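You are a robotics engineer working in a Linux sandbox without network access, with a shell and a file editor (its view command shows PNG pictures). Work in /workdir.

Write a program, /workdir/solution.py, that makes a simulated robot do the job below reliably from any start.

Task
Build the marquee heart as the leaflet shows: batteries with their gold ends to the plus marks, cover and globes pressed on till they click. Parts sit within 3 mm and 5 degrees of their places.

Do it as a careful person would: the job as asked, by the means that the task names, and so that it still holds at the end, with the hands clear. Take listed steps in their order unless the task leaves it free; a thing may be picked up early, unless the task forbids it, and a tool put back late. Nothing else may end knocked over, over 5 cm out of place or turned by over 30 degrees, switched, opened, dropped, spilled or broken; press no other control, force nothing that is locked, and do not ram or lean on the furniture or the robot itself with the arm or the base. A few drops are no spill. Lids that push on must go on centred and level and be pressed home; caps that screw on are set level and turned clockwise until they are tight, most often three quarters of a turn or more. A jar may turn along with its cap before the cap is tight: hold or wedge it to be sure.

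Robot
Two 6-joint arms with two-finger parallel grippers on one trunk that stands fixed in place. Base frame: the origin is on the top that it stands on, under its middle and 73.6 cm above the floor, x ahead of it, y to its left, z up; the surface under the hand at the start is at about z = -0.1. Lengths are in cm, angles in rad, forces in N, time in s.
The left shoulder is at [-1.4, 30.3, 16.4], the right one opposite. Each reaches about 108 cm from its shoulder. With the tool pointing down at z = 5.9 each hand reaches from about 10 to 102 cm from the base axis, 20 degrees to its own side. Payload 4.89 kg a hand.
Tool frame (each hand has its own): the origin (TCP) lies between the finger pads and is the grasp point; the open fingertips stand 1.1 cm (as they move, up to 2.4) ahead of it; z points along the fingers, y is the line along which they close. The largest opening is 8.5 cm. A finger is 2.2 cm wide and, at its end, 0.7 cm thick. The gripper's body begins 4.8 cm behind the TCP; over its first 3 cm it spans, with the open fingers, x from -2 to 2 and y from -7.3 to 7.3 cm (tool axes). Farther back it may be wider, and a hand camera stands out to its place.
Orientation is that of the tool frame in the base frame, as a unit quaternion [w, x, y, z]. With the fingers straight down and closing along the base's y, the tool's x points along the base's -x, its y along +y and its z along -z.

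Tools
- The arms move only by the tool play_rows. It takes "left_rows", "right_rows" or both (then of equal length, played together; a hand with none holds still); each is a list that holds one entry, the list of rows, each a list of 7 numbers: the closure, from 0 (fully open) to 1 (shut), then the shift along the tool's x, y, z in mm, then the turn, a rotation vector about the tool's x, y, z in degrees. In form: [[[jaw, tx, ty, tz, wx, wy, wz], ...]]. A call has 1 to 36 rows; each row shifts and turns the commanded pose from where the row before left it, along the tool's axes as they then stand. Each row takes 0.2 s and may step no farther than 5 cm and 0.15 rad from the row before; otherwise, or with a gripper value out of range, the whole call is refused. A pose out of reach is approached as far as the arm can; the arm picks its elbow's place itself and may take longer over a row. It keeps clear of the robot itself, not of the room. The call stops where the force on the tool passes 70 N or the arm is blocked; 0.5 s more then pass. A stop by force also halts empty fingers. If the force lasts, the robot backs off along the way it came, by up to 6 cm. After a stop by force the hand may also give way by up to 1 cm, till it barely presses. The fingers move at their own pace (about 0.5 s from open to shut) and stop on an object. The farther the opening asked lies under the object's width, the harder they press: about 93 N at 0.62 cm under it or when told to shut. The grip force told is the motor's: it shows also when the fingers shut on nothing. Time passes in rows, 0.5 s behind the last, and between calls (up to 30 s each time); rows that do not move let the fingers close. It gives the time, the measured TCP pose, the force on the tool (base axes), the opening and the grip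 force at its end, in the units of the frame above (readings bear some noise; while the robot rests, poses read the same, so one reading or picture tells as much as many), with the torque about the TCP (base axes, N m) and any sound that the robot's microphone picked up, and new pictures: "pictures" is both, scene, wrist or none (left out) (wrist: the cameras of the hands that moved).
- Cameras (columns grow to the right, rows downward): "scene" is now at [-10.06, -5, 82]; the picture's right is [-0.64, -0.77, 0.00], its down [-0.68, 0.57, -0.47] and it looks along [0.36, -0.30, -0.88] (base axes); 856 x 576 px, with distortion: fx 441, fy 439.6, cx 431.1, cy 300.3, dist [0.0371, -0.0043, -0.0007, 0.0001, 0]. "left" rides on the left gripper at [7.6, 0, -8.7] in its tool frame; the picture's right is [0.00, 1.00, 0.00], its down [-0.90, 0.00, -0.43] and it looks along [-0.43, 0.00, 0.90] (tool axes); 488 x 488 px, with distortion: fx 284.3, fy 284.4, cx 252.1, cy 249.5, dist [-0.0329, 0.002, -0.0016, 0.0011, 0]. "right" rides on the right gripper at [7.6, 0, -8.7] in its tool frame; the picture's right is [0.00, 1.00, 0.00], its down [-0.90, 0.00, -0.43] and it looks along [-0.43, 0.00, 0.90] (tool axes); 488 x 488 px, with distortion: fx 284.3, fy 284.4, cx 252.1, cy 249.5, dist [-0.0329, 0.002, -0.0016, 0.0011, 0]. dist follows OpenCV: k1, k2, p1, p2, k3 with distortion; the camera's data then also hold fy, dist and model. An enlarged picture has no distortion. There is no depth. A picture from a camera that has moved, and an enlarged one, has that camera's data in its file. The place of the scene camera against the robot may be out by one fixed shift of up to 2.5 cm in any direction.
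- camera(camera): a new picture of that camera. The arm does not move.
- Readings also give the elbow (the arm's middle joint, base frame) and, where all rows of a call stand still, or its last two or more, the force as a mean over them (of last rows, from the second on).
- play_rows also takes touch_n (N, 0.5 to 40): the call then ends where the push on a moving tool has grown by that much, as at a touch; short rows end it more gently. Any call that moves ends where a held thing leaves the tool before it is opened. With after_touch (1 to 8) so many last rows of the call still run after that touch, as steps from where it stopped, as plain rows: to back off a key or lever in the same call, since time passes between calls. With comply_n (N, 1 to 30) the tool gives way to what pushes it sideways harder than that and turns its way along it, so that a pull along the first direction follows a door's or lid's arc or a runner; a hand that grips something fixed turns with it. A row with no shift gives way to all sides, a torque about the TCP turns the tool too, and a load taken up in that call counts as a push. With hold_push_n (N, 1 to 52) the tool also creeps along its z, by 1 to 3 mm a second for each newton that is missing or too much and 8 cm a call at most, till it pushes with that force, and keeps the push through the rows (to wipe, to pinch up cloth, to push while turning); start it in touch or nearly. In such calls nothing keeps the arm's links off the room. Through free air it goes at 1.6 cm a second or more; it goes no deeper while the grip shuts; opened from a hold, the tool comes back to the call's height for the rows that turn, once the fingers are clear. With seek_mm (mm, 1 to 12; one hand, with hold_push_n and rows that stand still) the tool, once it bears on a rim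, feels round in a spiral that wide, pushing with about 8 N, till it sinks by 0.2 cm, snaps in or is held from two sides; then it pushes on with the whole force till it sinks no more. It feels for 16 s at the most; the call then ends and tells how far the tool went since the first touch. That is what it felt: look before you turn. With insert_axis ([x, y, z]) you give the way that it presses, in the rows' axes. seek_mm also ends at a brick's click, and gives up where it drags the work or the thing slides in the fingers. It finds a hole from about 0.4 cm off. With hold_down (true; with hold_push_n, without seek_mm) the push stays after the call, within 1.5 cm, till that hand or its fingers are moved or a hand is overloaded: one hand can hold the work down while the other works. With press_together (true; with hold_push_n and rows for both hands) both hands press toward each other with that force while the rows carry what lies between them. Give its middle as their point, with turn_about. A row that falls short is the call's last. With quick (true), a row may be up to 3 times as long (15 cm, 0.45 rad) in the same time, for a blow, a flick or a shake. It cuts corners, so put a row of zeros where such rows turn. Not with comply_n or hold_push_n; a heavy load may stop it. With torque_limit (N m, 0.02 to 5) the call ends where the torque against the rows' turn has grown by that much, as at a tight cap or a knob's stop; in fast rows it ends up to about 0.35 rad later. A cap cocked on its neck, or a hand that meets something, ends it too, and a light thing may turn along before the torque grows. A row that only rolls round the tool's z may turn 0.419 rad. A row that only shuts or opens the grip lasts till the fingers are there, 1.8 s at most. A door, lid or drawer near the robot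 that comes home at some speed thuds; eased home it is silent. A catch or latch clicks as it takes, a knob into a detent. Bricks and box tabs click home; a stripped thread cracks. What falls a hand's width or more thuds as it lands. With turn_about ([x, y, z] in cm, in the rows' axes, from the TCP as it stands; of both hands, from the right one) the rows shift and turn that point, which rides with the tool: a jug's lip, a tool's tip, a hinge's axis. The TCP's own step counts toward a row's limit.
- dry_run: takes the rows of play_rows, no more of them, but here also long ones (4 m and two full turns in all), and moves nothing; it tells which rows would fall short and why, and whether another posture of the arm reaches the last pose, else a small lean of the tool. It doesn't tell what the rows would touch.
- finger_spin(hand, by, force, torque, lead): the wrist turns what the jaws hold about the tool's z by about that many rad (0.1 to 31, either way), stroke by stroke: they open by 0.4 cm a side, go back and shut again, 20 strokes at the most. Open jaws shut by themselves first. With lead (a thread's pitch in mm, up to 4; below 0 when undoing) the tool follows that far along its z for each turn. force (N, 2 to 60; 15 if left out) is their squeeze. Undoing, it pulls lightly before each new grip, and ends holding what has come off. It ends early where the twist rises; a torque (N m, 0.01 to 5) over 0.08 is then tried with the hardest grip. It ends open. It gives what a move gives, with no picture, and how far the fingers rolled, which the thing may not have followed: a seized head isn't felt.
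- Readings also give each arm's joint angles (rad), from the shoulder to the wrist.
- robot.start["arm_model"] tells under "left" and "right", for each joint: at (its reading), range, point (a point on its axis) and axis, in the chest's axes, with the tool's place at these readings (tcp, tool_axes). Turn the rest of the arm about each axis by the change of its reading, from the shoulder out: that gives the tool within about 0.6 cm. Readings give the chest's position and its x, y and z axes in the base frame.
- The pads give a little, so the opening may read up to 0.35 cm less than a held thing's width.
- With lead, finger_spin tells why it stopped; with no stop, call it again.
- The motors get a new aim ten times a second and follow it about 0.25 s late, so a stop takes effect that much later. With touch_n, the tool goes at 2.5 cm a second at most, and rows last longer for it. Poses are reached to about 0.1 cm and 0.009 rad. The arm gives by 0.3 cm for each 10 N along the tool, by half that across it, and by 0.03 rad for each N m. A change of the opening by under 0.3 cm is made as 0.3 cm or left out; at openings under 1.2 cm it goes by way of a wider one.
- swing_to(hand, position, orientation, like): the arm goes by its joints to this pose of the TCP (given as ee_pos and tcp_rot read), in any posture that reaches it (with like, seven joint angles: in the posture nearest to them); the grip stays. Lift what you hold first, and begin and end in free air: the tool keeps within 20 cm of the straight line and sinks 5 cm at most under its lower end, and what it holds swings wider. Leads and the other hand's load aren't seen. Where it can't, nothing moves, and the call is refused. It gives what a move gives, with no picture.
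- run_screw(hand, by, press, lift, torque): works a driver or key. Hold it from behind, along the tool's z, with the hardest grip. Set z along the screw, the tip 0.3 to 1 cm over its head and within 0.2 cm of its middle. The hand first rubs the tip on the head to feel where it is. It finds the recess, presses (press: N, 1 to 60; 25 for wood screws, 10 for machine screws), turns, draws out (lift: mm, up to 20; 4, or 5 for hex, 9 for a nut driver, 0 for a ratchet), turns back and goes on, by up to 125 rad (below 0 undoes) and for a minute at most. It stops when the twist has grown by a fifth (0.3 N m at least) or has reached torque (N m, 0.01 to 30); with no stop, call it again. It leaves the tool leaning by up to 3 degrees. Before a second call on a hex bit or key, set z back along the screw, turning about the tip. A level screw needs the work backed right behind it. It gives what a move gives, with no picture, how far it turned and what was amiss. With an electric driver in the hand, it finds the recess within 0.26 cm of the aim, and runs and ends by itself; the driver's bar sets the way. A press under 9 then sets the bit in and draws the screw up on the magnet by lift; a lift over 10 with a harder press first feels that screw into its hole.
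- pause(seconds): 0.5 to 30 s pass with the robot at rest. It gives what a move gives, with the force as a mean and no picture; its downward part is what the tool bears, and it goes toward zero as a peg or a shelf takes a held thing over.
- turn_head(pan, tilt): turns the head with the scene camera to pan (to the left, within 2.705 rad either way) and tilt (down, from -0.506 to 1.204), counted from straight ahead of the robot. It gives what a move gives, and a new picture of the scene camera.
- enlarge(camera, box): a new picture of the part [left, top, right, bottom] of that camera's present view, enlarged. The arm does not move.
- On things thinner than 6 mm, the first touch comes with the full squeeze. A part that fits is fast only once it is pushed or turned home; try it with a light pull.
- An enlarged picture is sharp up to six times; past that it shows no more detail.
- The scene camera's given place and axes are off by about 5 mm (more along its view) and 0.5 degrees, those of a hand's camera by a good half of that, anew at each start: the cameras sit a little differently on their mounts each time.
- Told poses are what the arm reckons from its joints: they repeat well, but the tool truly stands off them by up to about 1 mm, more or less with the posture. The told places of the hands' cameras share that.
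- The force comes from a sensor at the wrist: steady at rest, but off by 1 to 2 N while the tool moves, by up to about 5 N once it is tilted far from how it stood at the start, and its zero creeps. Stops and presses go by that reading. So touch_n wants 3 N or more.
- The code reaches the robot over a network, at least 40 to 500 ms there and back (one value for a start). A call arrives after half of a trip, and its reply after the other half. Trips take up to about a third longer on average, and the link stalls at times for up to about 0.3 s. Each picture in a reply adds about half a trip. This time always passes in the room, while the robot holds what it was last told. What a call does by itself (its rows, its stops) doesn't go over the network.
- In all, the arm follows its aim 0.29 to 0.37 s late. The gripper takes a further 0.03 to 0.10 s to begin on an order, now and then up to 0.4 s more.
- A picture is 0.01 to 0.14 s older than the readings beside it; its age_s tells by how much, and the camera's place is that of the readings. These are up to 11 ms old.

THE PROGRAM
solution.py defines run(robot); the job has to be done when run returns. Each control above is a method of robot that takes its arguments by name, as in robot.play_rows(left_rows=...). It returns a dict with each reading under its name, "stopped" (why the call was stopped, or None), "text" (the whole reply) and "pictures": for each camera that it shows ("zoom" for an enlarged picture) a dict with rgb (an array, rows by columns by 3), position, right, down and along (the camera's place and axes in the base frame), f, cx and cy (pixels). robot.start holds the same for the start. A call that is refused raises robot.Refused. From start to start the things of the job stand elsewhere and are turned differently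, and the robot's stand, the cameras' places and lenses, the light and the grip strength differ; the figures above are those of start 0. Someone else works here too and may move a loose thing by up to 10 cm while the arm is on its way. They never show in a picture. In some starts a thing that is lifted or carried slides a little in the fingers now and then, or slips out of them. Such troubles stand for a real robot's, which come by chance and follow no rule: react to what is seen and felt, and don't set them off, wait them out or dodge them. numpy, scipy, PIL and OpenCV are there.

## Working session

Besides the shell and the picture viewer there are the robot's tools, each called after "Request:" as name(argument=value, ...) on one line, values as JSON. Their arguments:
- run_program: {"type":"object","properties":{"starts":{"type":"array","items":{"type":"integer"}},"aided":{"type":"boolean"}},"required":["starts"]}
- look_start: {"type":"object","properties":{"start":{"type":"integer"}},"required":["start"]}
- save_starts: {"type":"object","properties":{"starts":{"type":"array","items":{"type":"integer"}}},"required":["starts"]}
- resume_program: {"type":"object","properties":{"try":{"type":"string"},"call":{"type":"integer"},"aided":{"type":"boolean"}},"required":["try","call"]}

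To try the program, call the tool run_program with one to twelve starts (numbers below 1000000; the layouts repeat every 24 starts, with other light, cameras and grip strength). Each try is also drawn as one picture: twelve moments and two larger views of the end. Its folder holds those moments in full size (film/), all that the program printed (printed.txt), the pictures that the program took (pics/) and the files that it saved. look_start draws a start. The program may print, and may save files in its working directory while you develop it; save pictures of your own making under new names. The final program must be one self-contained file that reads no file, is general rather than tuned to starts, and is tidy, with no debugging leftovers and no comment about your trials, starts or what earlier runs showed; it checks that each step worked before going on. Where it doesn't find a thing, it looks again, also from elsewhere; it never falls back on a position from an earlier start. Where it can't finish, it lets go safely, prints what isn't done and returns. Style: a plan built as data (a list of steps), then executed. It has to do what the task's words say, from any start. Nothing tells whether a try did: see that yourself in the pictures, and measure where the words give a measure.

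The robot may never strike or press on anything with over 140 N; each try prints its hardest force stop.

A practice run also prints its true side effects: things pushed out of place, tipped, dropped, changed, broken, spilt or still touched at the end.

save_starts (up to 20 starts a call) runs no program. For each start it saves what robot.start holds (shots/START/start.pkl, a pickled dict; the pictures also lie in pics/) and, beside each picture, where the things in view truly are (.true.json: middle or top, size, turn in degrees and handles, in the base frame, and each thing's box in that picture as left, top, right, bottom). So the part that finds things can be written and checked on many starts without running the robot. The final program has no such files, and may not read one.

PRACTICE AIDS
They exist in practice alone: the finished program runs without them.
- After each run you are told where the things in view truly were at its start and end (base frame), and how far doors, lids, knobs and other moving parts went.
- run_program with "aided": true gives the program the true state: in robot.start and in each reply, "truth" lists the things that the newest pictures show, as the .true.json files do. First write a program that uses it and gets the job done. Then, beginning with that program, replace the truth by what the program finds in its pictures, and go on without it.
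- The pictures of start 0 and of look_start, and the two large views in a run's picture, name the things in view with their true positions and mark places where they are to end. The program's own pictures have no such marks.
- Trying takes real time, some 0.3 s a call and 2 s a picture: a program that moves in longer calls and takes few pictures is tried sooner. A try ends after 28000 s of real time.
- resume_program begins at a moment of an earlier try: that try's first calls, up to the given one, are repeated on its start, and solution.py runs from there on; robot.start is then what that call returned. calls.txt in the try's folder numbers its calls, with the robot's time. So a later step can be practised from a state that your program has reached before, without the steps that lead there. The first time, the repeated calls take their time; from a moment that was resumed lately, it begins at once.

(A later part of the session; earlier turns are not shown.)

Request:
run_program(starts=[144,145,146,147,148,149,150,151,152,153,154,155])

```text
start 144: the program ran to its end; ended at 1010 s after 650 calls; force stops 0; side effects: none; picture: runs/034_start144/film.png
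truly, at the start (base frame, cm): heart face middle [31.7, -13.7, 2.7], turned -31.0 degrees; battery middle [24.1, -63.4, 1.5], turned 89.0 degrees; battery cover middle [22.4, -73.6, 1.3], turned -17.0 degrees; bulb globe middle [36.2, -73.1, 1.9], turned 8.0 degrees; bulb globe middle [28.4, -62.0, 1.9], turned 24.0 degrees; bulb globe middle [45.4, -54.8, 1.9], turned -30.0 degrees; bulb globe middle [27.7, -81.9, 1.9], turned -94.0 degrees; bulb globe middle [32.3, -69.6, 2.1], turned -92.0 degrees; bulb globe middle [44.5, -87.6, 1.9], turned 179.0 degrees; bulb globe middle [42.8, -71.1, 1.9], turned 92.0 degrees; bulb globe middle [47.5, -80.4, 0.9], turned -50.0 degrees; bulb globe middle [38.3, -62.9, 1.9], turned -155.0 degrees; heart shell middle [31.5, -46.8, 3.2], turned -92.0 degrees; project board middle [31.2, -46.8, 1.0], turned -92.0 degrees; marquee heart leaflet middle [58.0, -47.9, 13.2], turned -92.0 degrees; blue shorts middle [12.5, 15.9, 3.1], its own corners (two of the hem, then the upper outer ends) [[8.1, 17.5, 0.1], [8.8, 4.7, 0.1], [19.7, 3.8, 0.5], [22.6, 16.8, 0.2]], the middle of its top edge [14.7, 8.1, 0.1], 19% lying open
truly, at the end (base frame, cm): heart face middle [31.5, -46.7, 5.6], turned -93.0 degrees; bulb globe middle [37.0, -56.4, 6.0], turned 74.0 degrees; bulb globe middle [24.2, -46.4, 6.0], turned -6.0 degrees; bulb globe middle [28.1, -50.6, 6.0], turned 26.0 degrees; bulb globe middle [32.6, -38.8, 6.0], turned -84.0 degrees; bulb globe middle [28.4, -42.6, 6.0], turned -65.0 degrees; bulb globe middle [40.2, -42.4, 6.0], turned 129.0 degrees; bulb globe middle [37.1, -47.0, 6.0], turned -82.0 degrees; bulb globe middle [39.8, -51.9, 6.0], turned -123.0 degrees; bulb globe middle [37.8, -37.7, 6.0], turned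 122.0 degrees; bulb globe middle [31.9, -54.8, 6.0], turned 68.0 degrees; blue shorts middle [12.5, 15.9, 3.1], its own corners (two of the hem, then the upper outer ends) [[8.1, 17.5, 0.1], [8.8, 4.7, 0.1], [19.7, 3.8, 0.5], [22.6, 16.8, 0.2]], the middle of its top edge [14.7, 8.1, 0.1], 19% lying open
The marquee heart is built.
END calls 650 t 1010 cpu 61

start 145: the program ran to its end; ended at 1018 s after 675 calls; force stops 0; side effects: none; picture: runs/034_start145/film.png
truly, at the start (base frame, cm): heart face middle [30.3, -12.3, 1.9], turned -7.0 degrees; battery middle [13.9, -81.6, 0.4], turned -172.0 degrees; battery middle [39.0, -66.3, 0.7], turned 0.0 degrees; battery cover middle [17.0, -75.2, 0.5], turned 61.0 degrees; bulb globe middle [31.3, -72.7, 1.0], turned -37.0 degrees; bulb globe middle [46.3, -39.7, 1.0], turned 169.0 degrees; bulb globe middle [45.5, -66.0, 1.0], turned 8.0 degrees; bulb globe middle [37.6, -91.9, 0.1], turned 6.0 degrees; bulb globe middle [30.3, -67.2, 1.0], turned 53.0 degrees; bulb globe middle [39.1, -80.4, 1.0], turned -172.0 degrees; bulb globe middle [40.8, -86.3, 1.0], turned 161.0 degrees; bulb globe middle [25.7, -89.1, 0.1], turned -146.0 degrees; bulb globe middle [30.8, -60.5, 1.0], turned -163.0 degrees
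truly, at the end (base frame, cm): heart face middle [32.5, -45.1, 4.8], turned -91.0 degrees; bulb globe middle [38.1, -54.6, 5.2], turned 80.0 degrees; bulb globe middle [25.1, -45.0, 5.2], turned 24.0 degrees; bulb globe middle [29.2, -41.1, 5.2], turned -76.0 degrees; bulb globe middle [40.9, -40.6, 5.2], turned -77.0 degrees; bulb globe middle [29.0, -49.1, 5.2], turned 63.0 degrees; bulb globe middle [33.3, -37.1, 5.2], turned -47.0 degrees; bulb globe middle [37.9, -45.3, 5.2], turned -87.0 degrees; bulb globe middle [40.7, -50.1, 5.2], turned 107.0 degrees; bulb globe middle [38.5, -35.9, 5.2], turned -177.0 degrees; bulb globe middle [32.9, -53.2, 5.2], turned 72.0 degrees; blue shorts middle [12.3, 17.2, 2.3], its own corners (two of the hem, then the upper outer ends) [[7.8, 18.7, -0.8], [8.7, 6.0, -0.8], [19.6, 5.3, -0.3], [22.4, 18.3, -0.6]], the middle of its top edge [14.6, 9.5, -0.8], 19% lying open
The marquee heart is built.
END calls 675 t 1018 cpu 70

start 146: the program ran to its end; ended at 1164 s after 885 calls; force stops 0; side effects: none; picture: runs/034_start146/film.png
truly, at the start (base frame, cm): heart face middle [32.6, -12.4, 2.5], turned -179.0 degrees; battery middle [18.8, -66.8, 0.5], turned -134.0 degrees; battery middle [37.6, -58.7, 1.4], turned -176.0 degrees; battery cover middle [35.3, -66.3, 1.4], turned 72.0 degrees; bulb globe middle [43.7, -80.4, 1.7], turned -102.0 degrees; bulb globe middle [49.0, -57.1, 1.7], turned -155.0 degrees; bulb globe middle [51.6, -65.1, 1.9], turned -84.0 degrees; bulb globe middle [57.4, -73.7, 1.7], turned 164.0 degrees; bulb globe middle [55.2, -54.7, 1.7], turned 168.0 degrees; bulb globe middle [56.2, -79.7, 1.7], turned 179.0 degrees; bulb globe middle [39.1, -81.6,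 1.7], turned -140.0 degrees; bulb globe middle [58.6, -69.8, 1.7], turned -86.0 degrees; bulb globe middle [55.3, -87.3, 0.7], turned -158.0 degrees; bulb globe middle [54.8, -45.3, 1.7], turned -143.0 degrees
truly, at the end (base frame, cm): heart face middle [40.9, -43.4, 5.4], turned -85.0 degrees; bulb globe middle [46.3, -42.9, 5.9], turned -76.0 degrees; bulb globe middle [42.3, -51.3, 5.9], turned 36.0 degrees; bulb globe middle [37.2, -39.7, 5.9], turned -64.0 degrees; bulb globe middle [49.7, -47.4, 5.9], turned -153.0 degrees; bulb globe middle [37.9, -47.7, 5.9], turned 37.0 degrees; bulb globe middle [48.8, -37.9, 5.9], turned 157.0 degrees; bulb globe middle [47.5, -52.2, 5.9], turned -149.0 degrees; bulb globe middle [40.8, -35.3, 5.9], turned -34.0 degrees; bulb globe middle [45.8, -33.6, 5.9], turned 82.0 degrees; bulb globe middle [33.5, -44.1, 5.9], turned -10.0 degrees; blue shorts middle [13.3, 16.2, 2.9], its own corners (two of the hem, then the upper outer ends) [[8.7, 17.1, -0.1], [11.1, 4.6, -0.1], [22.0, 5.2, 0.4], [23.2, 18.4, 0.0]], the middle of its top edge [16.6, 8.7, -0.1], 19% lying open
The marquee heart is built.
END calls 885 t 1164 cpu 77

start 147: the program ran to its end; ended at 1157 s after 674 calls; force stops 0; side effects: none; picture: runs/034_start147/film.png
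truly, at the start (base frame, cm): heart face middle [36.8, 45.3, 1.8], turned -8.0 degrees; battery middle [23.3, -28.2, 0.8], turned -142.0 degrees; battery middle [47.5, -8.3, 0.8], turned 91.0 degrees; battery cover middle [16.5, -16.1, 0.2], turned -54.0 degrees; bulb globe middle [34.2, -24.5, 1.1], turned -31.0 degrees; bulb globe middle [36.3, -7.8, 1.4], turned -89.0 degrees; bulb globe middle [32.3, -12.2, 1.1], turned 39.0 degrees; bulb globe middle [34.3, -29.1, 1.1], turned -28.0 degrees; bulb globe middle [32.3, -6.1, 1.1], turned -10.0 degrees; bulb globe middle [45.4, -35.6, 0.2], turned -158.0 degrees; bulb globe middle [42.7, -16.7, 1.1], turned 24.0 degrees; bulb globe middle [38.9, -26.9, 1.1], turned -94.0 degrees; bulb globe middle [47.3, -21.9, 1.1], turned 4.0 degrees; bulb globe middle [41.6, -6.6, 1.1], turned -26.0 degrees; marquee heart leaflet middle [60.8, 10.1, 12.4], turned -89.0 degrees; heart shell middle [34.3, 9.7, 2.5], turned -89.0 degrees
truly, at the end (base frame, cm): heart face middle [34.5, 9.7, 4.9], turned -89.0 degrees; battery middle [33.9, 9.8, 1.6], turned -89.0 degrees; bulb globe middle [39.9, 9.9, 5.3], turned -109.0 degrees; bulb globe middle [35.3, 1.8, 5.3], turned -88.0 degrees; bulb globe middle [31.1, 13.7, 5.3], turned -57.0 degrees; bulb globe middle [42.9, 5.2, 5.3], turned -173.0 degrees; bulb globe middle [31.2, 5.7, 5.3], turned 59.0 degrees; bulb globe middle [42.8, 14.6, 5.3], turned 44.0 degrees; bulb globe middle [40.4, 0.5, 5.3], turned 106.0 degrees; bulb globe middle [35.0, 17.8, 5.3], turned -53.0 degrees; bulb globe middle [40.1, 19.2, 5.3], turned 113.0 degrees; bulb globe middle [27.1, 9.7, 5.3], turned 19.0 degrees; blue shorts middle [11.7, 71.2, 2.4], its own corners (two of the hem, then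 the upper outer ends) [[7.2, 72.5, -0.7], [8.6, 59.8, -0.7], [19.5, 59.6, -0.2], [21.7, 72.7, -0.5]], the middle of its top edge [14.4, 63.6, -0.7], 19% lying open
The marquee heart is built.
END calls 674 t 1157 cpu 68

start 148: the program ran to its end; ended at 885 s after 661 calls; force stops 0; side effects: none; picture: runs/034_start148/film.png
truly, at the start (base frame, cm): heart face middle [32.4, -13.1, 2.0], turned -7.0 degrees; battery middle [13.1, -84.3, 0.8], turned 51.0 degrees; battery middle [26.4, -67.9, 0.8], turned -166.0 degrees; battery cover middle [16.4, -76.1, 0.6], turned 41.0 degrees; bulb globe middle [35.6, -92.6, 0.2], turned -61.0 degrees; bulb globe middle [43.8, -46.1, 1.1], turned 78.0 degrees; bulb globe middle [25.2, -61.2, 1.1], turned 111.0 degrees; bulb globe middle [42.6, -83.1, 1.1], turned 47.0 degrees; bulb globe middle [42.2, -66.6, 1.1], turned 82.0 degrees; bulb globe middle [42.6, -74.2, 1.1], turned 96.0 degrees; bulb globe middle [33.5, -90.1, 0.4], turned -122.0 degrees; bulb globe middle [33.0, -85.2, 1.2], turned -179.0 degrees; bulb globe middle [35.2, -71.5, 1.1], turned 56.0 degrees; bulb globe middle [38.2, -63.0, 1.1], turned 4.0 degrees
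truly, at the end (base frame, cm): heart face middle [30.6, -46.6, 4.9], turned -94.0 degrees; bulb globe middle [37.0, -37.7, 5.3], turned 5.0 degrees; bulb globe middle [23.2, -46.2, 5.3], turned -7.0 degrees; bulb globe middle [27.0, -50.5, 5.3], turned 49.0 degrees; bulb globe middle [38.7, -51.9, 5.3], turned -121.0 degrees; bulb globe middle [27.5, -42.5, 5.3], turned -91.0 degrees; bulb globe middle [31.8, -38.7, 5.3], turned -63.0 degrees; bulb globe middle [35.8, -56.4, 5.3], turned 116.0 degrees; bulb globe middle [39.2, -42.5, 5.3], turned -66.0 degrees; bulb globe middle [36.1, -47.0, 5.3], turned -113.0 degrees; bulb globe middle [30.8, -54.7, 5.3], turned 39.0 degrees; blue shorts middle [12.7, 16.4, 2.4], its own corners (two of the hem, then the upper outer ends) [[8.3, 18.1, -0.6], [8.8, 5.3, -0.6], [19.6, 4.2, -0.2], [22.8, 17.1, -0.5]], the middle of its top edge [14.8, 8.6, -0.6], 19% lying open
The marquee heart is built.
END calls 661 t 885 cpu 65

start 149: the program ran to its end; ended at 1142 s after 860 calls; force stops 0; side effects: none; picture: runs/034_start149/film.png
truly, at the start (base frame, cm): heart face middle [36.3, -10.8, 2.9], turned -106.0 degrees; battery middle [24.5, -65.0, 0.7], turned 14.0 degrees; battery middle [44.8, -63.4, 1.6], turned 2.0 degrees; bulb globe middle [56.2, -69.0, 1.9], turned -87.0 degrees; bulb globe middle [48.4, -59.1, 1.9], turned 100.0 degrees; bulb globe middle [57.4, -57.3, 1.9], turned -179.0 degrees; bulb globe middle [56.2, -42.3, 1.9], turned -173.0 degrees; bulb globe middle [49.7, -69.6, 1.9], turned 125.0 degrees; bulb globe middle [43.6, -77.6, 1.9], turned 54.0 degrees; bulb globe middle [51.6, -85.1, 1.0], turned -95.0 degrees; bulb globe middle [46.6, -81.9, 1.9], turned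 169.0 degrees; bulb globe middle [53.0, -26.4, 1.9], turned 8.0 degrees; blue shorts middle [14.4, 17.1, 3.2], its own corners (two of the hem, then the upper outer ends) [[9.8, 18.0, 0.1], [12.4, 5.5, 0.1], [23.3, 6.2, 0.6], [24.3, 19.5, 0.3]], the middle of its top edge [17.8, 9.7, 0.1], 19% lying open
truly, at the end (base frame, cm): heart face middle [42.9, -42.1, 5.7], turned -84.0 degrees; bulb globe middle [48.2, -41.6, 6.1], turned -70.0 degrees; bulb globe middle [35.4, -42.9, 6.1], turned -18.0 degrees; bulb globe middle [39.0, -38.5, 6.1], turned -63.0 degrees; bulb globe middle [42.6, -34.1, 6.1], turned -82.0 degrees; bulb globe middle [39.9, -46.5, 6.1], turned 36.0 degrees; bulb globe middle [51.6, -46.0, 6.1], turned -147.0 degrees; bulb globe middle [49.6, -50.8, 6.1], turned 87.0 degrees; bulb globe middle [50.6, -36.5, 6.1], turned 126.0 degrees; bulb globe middle [47.5, -32.2, 6.1], turned -129.0 degrees; bulb globe middle [44.3, -50.1, 6.1], turned 80.0 degrees; blue shorts middle [14.4, 17.1, 3.2], its own corners (two of the hem, then the upper outer ends) [[9.8, 18.0, 0.1], [12.4, 5.5, 0.1], [23.3, 6.2, 0.6], [24.3, 19.5, 0.3]], the middle of its top edge [17.8, 9.7, 0.1], 19% lying open
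The marquee heart is built.
END calls 860 t 1142 cpu 61

start 150: the program ran to its end; ended at 927 s after 684 calls; force stops 0; side effects: none; picture: runs/034_start150/film.png
truly, at the start (base frame, cm): heart face middle [34.4, 46.4, 2.2], turned 94.0 degrees; battery middle [25.2, -26.3, 1.3], turned -3.0 degrees; battery middle [25.8, -5.1, 1.3], turned -26.0 degrees; battery cover middle [15.6, -12.3, 0.8], turned -36.0 degrees; bulb globe middle [49.1, -35.9, 0.7], turned -172.0 degrees; bulb globe middle [32.0, -4.4, 1.6], turned -115.0 degrees; bulb globe middle [39.7, -8.3, 1.6], turned -130.0 degrees; bulb globe middle [47.5, -18.2, 1.6], turned -26.0 degrees; bulb globe middle [46.8, -10.9, 1.6], turned -13.0 degrees; bulb globe middle [29.7, -17.6, 1.6], turned -37.0 degrees; bulb globe middle [33.4, -12.6, 1.6], turned -51.0 degrees; bulb globe middle [36.1, -21.3, 1.6], turned 108.0 degrees; bulb globe middle [30.9, -22.8, 1.6], turned -54.0 degrees; bulb globe middle [44.3, -6.5, 1.6], turned 109.0 degrees; marquee heart leaflet middle [59.6, 12.1, 12.9], turned -90.0 degrees; heart shell middle [32.8, 10.4, 2.9], turned -89.0 degrees
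truly, at the end (base frame, cm): heart face middle [32.9, 10.4, 5.3], turned -90.0 degrees; bulb globe middle [38.7, 19.8, 5.8], turned 177.0 degrees; bulb globe middle [25.5, 10.4, 5.8], turned 16.0 degrees; bulb globe middle [29.6, 6.4, 5.8], turned 63.0 degrees; bulb globe middle [41.3, 5.7, 5.8], turned 168.0 degrees; bulb globe middle [38.4, 10.4, 5.8], turned 67.0 degrees; bulb globe middle [33.5, 18.4, 5.8], turned -84.0 degrees; bulb globe middle [29.5, 14.4, 5.8], turned -40.0 degrees; bulb globe middle [41.2, 15.2, 5.8], turned 174.0 degrees; bulb globe middle [38.7, 1.1, 5.8], turned 74.0 degrees; bulb globe middle [33.6, 2.4, 5.8], turned 64.0 degrees; blue shorts middle [10.2, 72.0, 2.8], its own corners (two of the hem, then the upper outer ends) [[5.7, 73.3, -0.2], [7.2, 60.6, -0.2], [18.1, 60.3, 0.3], [20.3, 73.4, -0.1]], the middle of its top edge [12.9, 64.3, -0.2], 19% lying open
The marquee heart is built.
END calls 684 t 927 cpu 65

start 151: the program ran to its end; ended at 973 s after 705 calls; force stops 0; side effects: none; picture: runs/034_start151/film.png
truly, at the start (base frame, cm): heart face middle [35.1, -16.0, 2.3], turned -102.0 degrees; battery middle [24.7, -66.0, 1.2], turned 58.0 degrees; battery cover middle [7.5, -70.8, 0.0], turned 89.0 degrees; bulb globe middle [37.2, -84.8, 1.5], turned 85.0 degrees; bulb globe middle [34.8, -71.9, 1.5], turned -15.0 degrees; bulb globe middle [42.1, -88.2, 1.5], turned 99.0 degrees; bulb globe middle [26.3, -71.9, 1.5], turned -43.0 degrees; bulb globe middle [20.6, -92.4, 0.7], turned -95.0 degrees; bulb globe middle [26.4, -90.9, 1.5], turned 86.0 degrees; bulb globe middle [46.2, -83.8, 0.5], turned 77.0 degrees; bulb globe middle [24.4, -84.8, 1.5], turned -57.0 degrees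; bulb globe middle [33.9, -64.9, 1.5], turned 98.0 degrees; blue shorts middle [14.4, 13.8, 2.7], its own corners (two of the hem, then the upper outer ends) [[10.1, 15.6, -0.3], [10.1, 2.8, -0.3], [20.9, 1.3, 0.2], [24.6, 14.1, -0.2]], the middle of its top edge [16.2, 5.9, -0.3], 19% lying open
truly, at the end (base frame, cm): heart face middle [30.2, -50.0, 5.3], turned -96.0 degrees; bulb globe middle [34.9, -59.9, 5.7], turned 63.0 degrees; bulb globe middle [30.0, -58.0, 5.7], turned 61.0 degrees; bulb globe middle [27.2, -45.6, 5.7], turned -9.0 degrees; bulb globe middle [38.9, -46.1, 5.7], turned -40.0 degrees; bulb globe middle [26.4, -53.6, 5.7], turned 15.0 degrees; bulb globe middle [38.0, -55.5, 5.7], turned -130.0 degrees; bulb globe middle [36.8, -41.2, 5.7], turned -89.0 degrees; bulb globe middle [31.6, -42.0, 5.7], turned 28.0 degrees; bulb globe middle [35.6, -50.5, 5.7], turned -82.0 degrees; bulb globe middle [22.8, -49.2, 5.7], turned -16.0 degrees; blue shorts middle [14.4, 13.8, 2.7], its own corners (two of the hem, then the upper outer ends) [[10.1, 15.6, -0.3], [10.1, 2.8, -0.3], [20.9, 1.3, 0.2], [24.6, 14.1, -0.2]], the middle of its top edge [16.2, 5.9, -0.3], 19% lying open
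The marquee heart is built.
END calls 705 t 973 cpu 65

start 152: the program ran to its end; ended at 922 s after 668 calls; force stops 0; side effects: none; picture: runs/034_start152/film.png
truly, at the start (base frame, cm): heart face middle [29.8, -9.2, 2.0], turned -114.0 degrees; battery middle [21.0, -74.4, 0.9], turned -69.0 degrees; battery middle [28.1, -60.7, 0.9], turned -91.0 degrees; battery cover middle [29.3, -76.3, 0.7], turned 131.0 degrees; bulb globe middle [55.8, -76.0, 0.3], turned -133.0 degrees; bulb globe middle [48.9, -33.8, 1.2], turned -115.0 degrees; bulb globe middle [48.7, -62.8, 1.2], turned 153.0 degrees; bulb globe middle [38.3, -59.7, 1.2], turned 131.0 degrees; bulb globe middle [45.1, -79.6, 1.2], turned 169.0 degrees; bulb globe middle [40.4, -70.5, 1.2], turned -63.0 degrees; bulb globe middle [44.6, -86.2, 0.3], turned -163.0 degrees; bulb globe middle [31.9, -58.5, 1.2], turned 151.0 degrees
truly, at the end (base frame, cm): heart face middle [35.3, -41.3, 5.0], turned -91.0 degrees; bulb globe middle [40.9, -50.8, 5.4], turned -75.0 degrees; bulb globe middle [27.9, -41.2, 5.4], turned 13.0 degrees; bulb globe middle [32.0, -37.3, 5.4], turned -29.0 degrees; bulb globe middle [43.5, -46.2, 5.4], turned -121.0 degrees; bulb globe middle [31.8, -45.3, 5.4], turned 67.0 degrees; bulb globe middle [43.7, -36.8, 5.4], turned 149.0 degrees; bulb globe middle [40.7, -41.5, 5.4], turned -90.0 degrees; bulb globe middle [36.1, -33.3, 5.4], turned -54.0 degrees; bulb globe middle [41.2, -32.1, 5.4], turned -140.0 degrees; bulb globe middle [35.8, -49.4, 5.4], turned 66.0 degrees; blue shorts middle [14.4, 20.9, 2.5], its own corners (two of the hem, then the upper outer ends) [[9.9, 22.3, -0.6], [11.0, 9.6, -0.6], [21.9, 9.0, -0.1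], [24.5, 22.0, -0.4]], the middle of its top edge [16.8, 13.1, -0.6], 19% lying open
The marquee heart is built.
END calls 668 t 922 cpu 63

start 153: the program ran to its end; ended at 913 s after 644 calls; force stops 0; side effects: none; picture: runs/034_start153/film.png
truly, at the start (base frame, cm): heart face middle [32.4, -15.4, 2.5], turned -81.0 degrees; battery middle [15.4, -78.2, 1.3], turned -30.0 degrees; battery middle [25.1, -61.2, 1.3], turned -94.0 degrees; battery cover middle [16.3, -69.5, 1.0], turned 66.0 degrees; bulb globe middle [35.7, -61.4, 1.6], turned 141.0 degrees; bulb globe middle [40.7, -64.0, 1.6], turned -52.0 degrees; bulb globe middle [30.7, -79.3, 1.6], turned 152.0 degrees; bulb globe middle [28.6, -63.2, 1.6], turned -176.0 degrees; bulb globe middle [37.8, -71.0, 1.6], turned -180.0 degrees; bulb globe middle [43.6, -78.9, 1.6], turned 77.0 degrees; bulb globe middle [26.3, -79.4, 1.6], turned 130.0 degrees; bulb globe middle [26.4, -67.8, 1.6], turned 65.0 degrees; bulb globe middle [41.8, -58.7, 1.6], turned -146.0 degrees; marquee heart leaflet middle [60.7, -40.1, 12.9], turned -95.0 degrees
truly, at the end (base frame, cm): heart face middle [33.3, -42.2, 5.3], turned -95.0 degrees; bulb globe middle [38.7, -42.6, 5.8], turned -86.0 degrees; bulb globe middle [33.3, -50.3, 5.8], turned 56.0 degrees; bulb globe middle [29.6, -46.0, 5.8], turned -8.0 degrees; bulb globe middle [41.3, -47.6, 5.8], turned -116.0 degrees; bulb globe middle [30.2, -38.0, 5.8], turned -39.0 degrees; bulb globe middle [34.6, -34.3, 5.8], turned -54.0 degrees; bulb globe middle [38.4, -52.0, 5.8], turned 112.0 degrees; bulb globe middle [42.0, -38.1, 5.8], turned 107.0 degrees; bulb globe middle [39.8, -33.4, 5.8], turned -88.0 degrees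; bulb globe middle [25.9, -41.7, 5.8], turned -8.0 degrees; blue shorts middle [15.9, 21.0, 2.8], its own corners (two of the hem, then the upper outer ends) [[11.5, 22.6, -0.2], [11.9, 9.9, -0.2], [22.7, 8.7, 0.2], [26.0, 21.6, -0.1]], the middle of its top edge [17.9, 13.1, -0.2], 19% lying open
The marquee heart is built.
END calls 644 t 912 cpu 64

start 154: the program ran to its end; ended at 1217 s after 818 calls; force stops 0; side effects: none; picture: runs/034_start154/film.png
truly, at the start (base frame, cm): heart face middle [32.9, -5.6, 2.6], turned 178.0 degrees; battery middle [47.9, -61.3, 1.6], turned -91.0 degrees; battery cover middle [22.0, -76.9, 1.3], turned 6.0 degrees; bulb globe middle [37.0, -64.9, 1.9], turned 4.0 degrees; bulb globe middle [38.9, -55.8, 1.9], turned 10.0 degrees; bulb globe middle [42.9, -63.7, 2.2], turned -91.0 degrees; bulb globe middle [35.0, -84.0, 1.0], turned -28.0 degrees; bulb globe middle [27.6, -59.7, 1.9], turned 58.0 degrees; bulb globe middle [33.0, -65.8, 1.9], turned -164.0 degrees; bulb globe middle [30.5, -74.8, 1.9], turned 79.0 degrees; bulb globe middle [50.8, -84.1, 1.0], turned 77.0 degrees; bulb globe middle [32.2, -56.4, 1.9], turned -87.0 degrees; heart shell middle [34.7, -40.8, 3.3], turned -91.0 degrees; blue shorts middle [14.5, 21.6, 3.1], its own corners (two of the hem, then the upper outer ends) [[10.0, 23.1, 0.1], [11.0, 10.3, 0.1], [21.9, 9.7, 0.6], [24.6, 22.7, 0.3]], the middle of its top edge [16.9, 13.8, 0.1], 19% lying open; project board middle [34.4, -40.8, 1.0], turned -91.0 degrees
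truly, at the end (base frame, cm): heart face middle [34.9, -40.9, 5.7], turned -91.0 degrees; bulb globe middle [31.6, -36.8, 6.1], turned -30.0 degrees; bulb globe middle [27.5, -40.7, 6.1], turned -18.0 degrees; bulb globe middle [40.4, -41.0, 6.1], turned -77.0 degrees; bulb globe middle [43.4, -36.3, 6.1], turned 152.0 degrees; bulb globe middle [31.5, -44.8, 6.1], turned 34.0 degrees; bulb globe middle [35.8, -32.8, 6.1], turned -61.0 degrees; bulb globe middle [40.5, -50.3, 6.1], turned 89.0 degrees; bulb globe middle [43.2, -45.8, 6.1], turned -146.0 degrees; bulb globe middle [40.9, -31.6, 6.1], turned -104.0 degrees; bulb globe middle [35.4, -48.9, 6.1], turned 69.0 degrees; blue shorts middle [14.5, 21.6, 3.1], its own corners (two of the hem, then the upper outer ends) [[10.0, 23.1, 0.1], [11.0, 10.3, 0.1], [21.9, 9.7, 0.6], [24.6, 22.7, 0.3]], the middle of its top edge [16.9, 13.8, 0.1], 19% lying open
The marquee heart is built.
END calls 818 t 1217 cpu 66

start 155: the program ran to its end; ended at 1187 s after 872 calls; force stops 0; side effects: none; picture: runs/034_start155/film.png
truly, at the start (base frame, cm): heart face middle [34.4, -14.7, 2.1], turned 172.0 degrees; battery middle [20.9, -75.6, 0.8], turned -67.0 degrees; battery middle [30.6, -67.0, 0.8], turned -93.0 degrees; battery cover middle [13.6, -67.5, 0.2], turned -48.0 degrees; bulb globe middle [31.3, -82.5, 1.1], turned 31.0 degrees; bulb globe middle [34.9, -65.4, 1.4], turned -92.0 degrees; bulb globe middle [36.8, -70.3, 1.1], turned 133.0 degrees; bulb globe middle [46.9, -88.2, 1.1], turned -169.0 degrees; bulb globe middle [46.9, -50.0, 1.1], turned 93.0 degrees; bulb globe middle [48.2, -83.7, 1.1], turned 72.0 degrees; bulb globe middle [42.7, -88.3, 1.1],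 turned -146.0 degrees; bulb globe middle [50.0, -79.4, 0.2], turned -20.0 degrees; bulb globe middle [33.6, -94.3, 0.2], turned -17.0 degrees; bulb globe middle [40.4, -64.1, 1.1], turned 83.0 degrees
truly, at the end (base frame, cm): heart face middle [34.0, -48.0, 4.9], turned -92.0 degrees; bulb globe middle [30.6, -43.8, 5.3], turned -54.0 degrees; bulb globe middle [26.5, -47.7, 5.3], turned -78.0 degrees; bulb globe middle [30.4, -51.9, 5.3], turned 23.0 degrees; bulb globe middle [34.7, -39.9, 5.3], turned -90.0 degrees; bulb globe middle [39.4, -57.4, 5.3], turned 110.0 degrees; bulb globe middle [42.4, -43.4, 5.3], turned 165.0 degrees; bulb globe middle [39.3, -48.1, 5.3], turned -79.0 degrees; bulb globe middle [34.3, -56.0, 5.3], turned 4.0 degrees; bulb globe middle [39.9, -38.7, 5.3], turned 59.0 degrees; bulb globe middle [42.1, -52.9, 5.3], turned -156.0 degrees; blue shorts middle [13.8, 14.6, 2.4], its own corners (two of the hem, then the upper outer ends) [[9.3, 16.1, -0.7], [10.2, 3.4, -0.7], [21.1, 2.7, -0.2], [23.9, 15.6, -0.5]], the middle of its top edge [16.1, 6.9, -0.7], 19% lying open
white globe 2: the white globe is no longer where it was measured
white globe 4: no white globe lies where one was seen
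The marquee heart is built.
END calls 872 t 1187 cpu 98
```

```bash
cd /workdir && python3 dev/sm.py 034; ls runs/034_start147 | head -20; ls runs/034_start147/film
```

```text
144 (L0) calls 650 t 1010 cpu 61 last yg5 snaps 14 setdown 4 home b2 F 25 worst 0.39 | :shell#5(0.53) b1:study#41(0.54,0.16,0d) b2:study#75(0.45,0.36,6d) b2:inspect#125(0.74,0.39,1d) wg1:touch*7#254 
     wg3:[call 346 play_rows] ['heard: pop'] wg4:touch*3#373 yg2:touch*3#499 yg3:touch*2#539 
     !The marquee heart is built.
145 (L1) calls 675 t 1018 cpu 70 last yg5 snaps 13 setdown 6 home b2 F 25 worst 0.50 | :shell#5(0.61) b1:pick#45(0.87,0.65,11d) b2:inspect#102(0.66,0.50,0d) wg1:touch*5#208 
     !The marquee heart is built.
146 (L2) calls 885 t 1164 cpu 77 last yg5 snaps 13 setdown 6 home b2,wg1,wg2,wg3,wg4,wg5,yg1,yg2,yg3,yg4,yg5 F 49 worst 0.22 | :shell#5(0.50) b2:inspect#98(0.80,0.22,1d) wg1:inspect#234(0.97,0.14,1d) wg2:inspect#289(0.96,0.15,0d) wg3:inspect#345(0.97,0.16,0d) wg4:inspect#423(0.97,0.17,0d) yg1:check_g#518(0.87,0.26,6d) yg1:inspect#559(0.97,0.14,0d) yg2:inspect#635(1.00,0.14,0d) yg4:inspect#790(1.00,0.14,0d) yg5:inspect#851(1.00,0.13,0d) 
     !The marquee heart is built.
147 (L3) calls 674 t 1157 cpu 68 last yg5 snaps 13 setdown 4 home b2 F 24 worst 0.37 | b2:inspect#98(0.80,0.37,1d) wg1:touch*2#238 yg3:touch*6#567 
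     !The marquee heart is built.
148 (L4) calls 661 t 885 cpu 65 last yg5 snaps 13 setdown 5 home b2 F 24 worst 0.31 | b1:inspect#66(0.53,0.04,0d) b2:inspect#101(0.82,0.31,0d) wg1:touch*4#229 wg2:touch*5#294 yg2:touch*4#507 yg3:touch*2#547 yg5:touch*4#634 
     !The marquee heart is built.
149 (L5) calls 860 t 1142 cpu 61 last yg5 snaps 13 setdown 4 home b1,b2,c,wg1,wg2,wg3,wg4,wg5,yg2,yg3,yg4,yg5 F 44 worst 0.36 | b1:inspect#66(0.54,0.36,0d) b2:inspect#119(0.58,0.18,0d) c:inspect#169(0.86,0.15,0d) wg1:touch*2#263 wg1:inspect#278(0.97,0.16,0d) wg2:inspect#353(0.97,0.16,0d) wg4:inspect#486(0.96,0.17,0d) wg5:inspect#542(0.97,0.14,0d) yg2:touch*3#642 yg4:touch*2#755 yg5:inspect#829(1.00,0.17,0d) 
     !The marquee heart is built.
150 (L6) calls 684 t 927 cpu 65 last yg5 snaps 13 setdown 4 home b2,c F 40 worst 0.26 | :shell#5(0.55) b2:inspect#102(0.78,0.26,0d) c:inspect#153(0.83,0.13,0d) wg4:touch*2#407 yg2:touch*5#538 yg3:touch*3#586 
     !The marquee heart is built.
151 (L7) calls 705 t 973 cpu 65 last yg5 snaps 13 setdown 5 home b2,wg5,yg3,yg4 F 37 worst 0.13 | :shell#5(0.53) wg5:inspect#380(0.94,0.13,0d) yg1:check_g#419(0.75,0.16,16d) yg5:check_g#658(0.54,0.18,16d) 
     !The marquee heart is built.
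152 (L8) calls 668 t 922 cpu 63 last yg5 snaps 13 setdown 5 home b2,yg2 F 32 worst 0.29 | :shell#5(0.58) b1:study#40(0.48,0.16,0d) b2:inspect#123(0.66,0.29,0d) yg2:inspect#510(1.00,0.14,0d) yg3:touch*2#573 
     !The marquee heart is built.
153 (L9) calls 644 t 912 cpu 64 last yg5 snaps 13 setdown 4 home b2 F 26 worst 0.20 | :shell#5(0.59) b2:study#75(0.36,0.25,6d) b2:inspect#105(0.75,0.20,0d) b2:inspect#122(0.71,0.14,0d) wg1:check_g#203(0.73,0.32,22d) wg3:touch*3#299 yg4:touch*2#583 
     !The marquee heart is built.
154 (L10) calls 818 t 1217 cpu 66 last yg5 snaps 13 setdown 4 home b2,wg1,wg3,wg4,wg5,yg1,yg2,yg3,yg4 F 45 worst 0.29 | :shell#5(0.53) dry b2:inspect#110(0.76,0.29,0d) b2:inspect#126(0.77,0.16,0d) wg1:touch*3#215 wg1:inspect#233(0.97,0.15,0d) wg5:inspect#460(0.96,0.17,0d) yg1:inspect#539(0.91,0.17,0d) yg5:check_g#768(0.24,0.01,0d) yg5:check_g#768(0.47,0.54,9d) 
     !The marquee heart is built.
155 (L11) calls 872 t 1187 cpu 98 last yg5 snaps 13 setdown 4 home b2,wg1,wg2,wg3,wg4,wg5,yg1,yg2,yg3,yg4,yg5 F 47 worst 0.29 | b2:inspect#103(0.83,0.29,0d) f:check_g#172(0.85,0.08,3d) wg1:inspect#219(0.99,0.15,0d) wg2:pick#251(0.07,0.13,0d) 
     !white globe 2: the white globe is no longer where it was measured wg4:study#370(0.18,0.52,6d) wg4:study#370(0.18,0.00,0d) 
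     !white globe 4: no white globe lies where one was seen wg4:check_g#392(0.59,0.23,14d) wg5:study#457(0.42,0.03,14d) yg1:inspect#540(0.99,0.14,0d) yg2:check_g#577(1.00,0.30,3d) yg3:inspect#691(0.99,0.15,0d) yg5:check_g#800(0.97,0.28,5d) yg5:inspect#837(0.99,0.13,0d) 
     !The marquee heart is built.
calls.txt
f0038_study.pkl
f0043_pick.pkl
f0049_check_grip.pkl
f0051_check_grip.pkl
f0064_inspect.pkl
f0071_study.pkl
f0076_pick.pkl
f0082_check_grip.pkl
f0084_check_grip.pkl
f0098_inspect.pkl
f0115_inspect.pkl
f0122_study.pkl
f0127_pick.pkl
f0133_check_grip.pkl
f0135_check_grip.pkl
f0147_inspect.pkl
f0169_study.pkl
f0175_pick.pkl
f0181_check_grip.pkl
00_0s.png
01_44s.png
02_85s.png
03_130s.png
04_188s.png
05_261s.png
06_372s.png
07_523s.png
08_726s.png
09_855s.png
10_1001s.png
11_1157s.png
```

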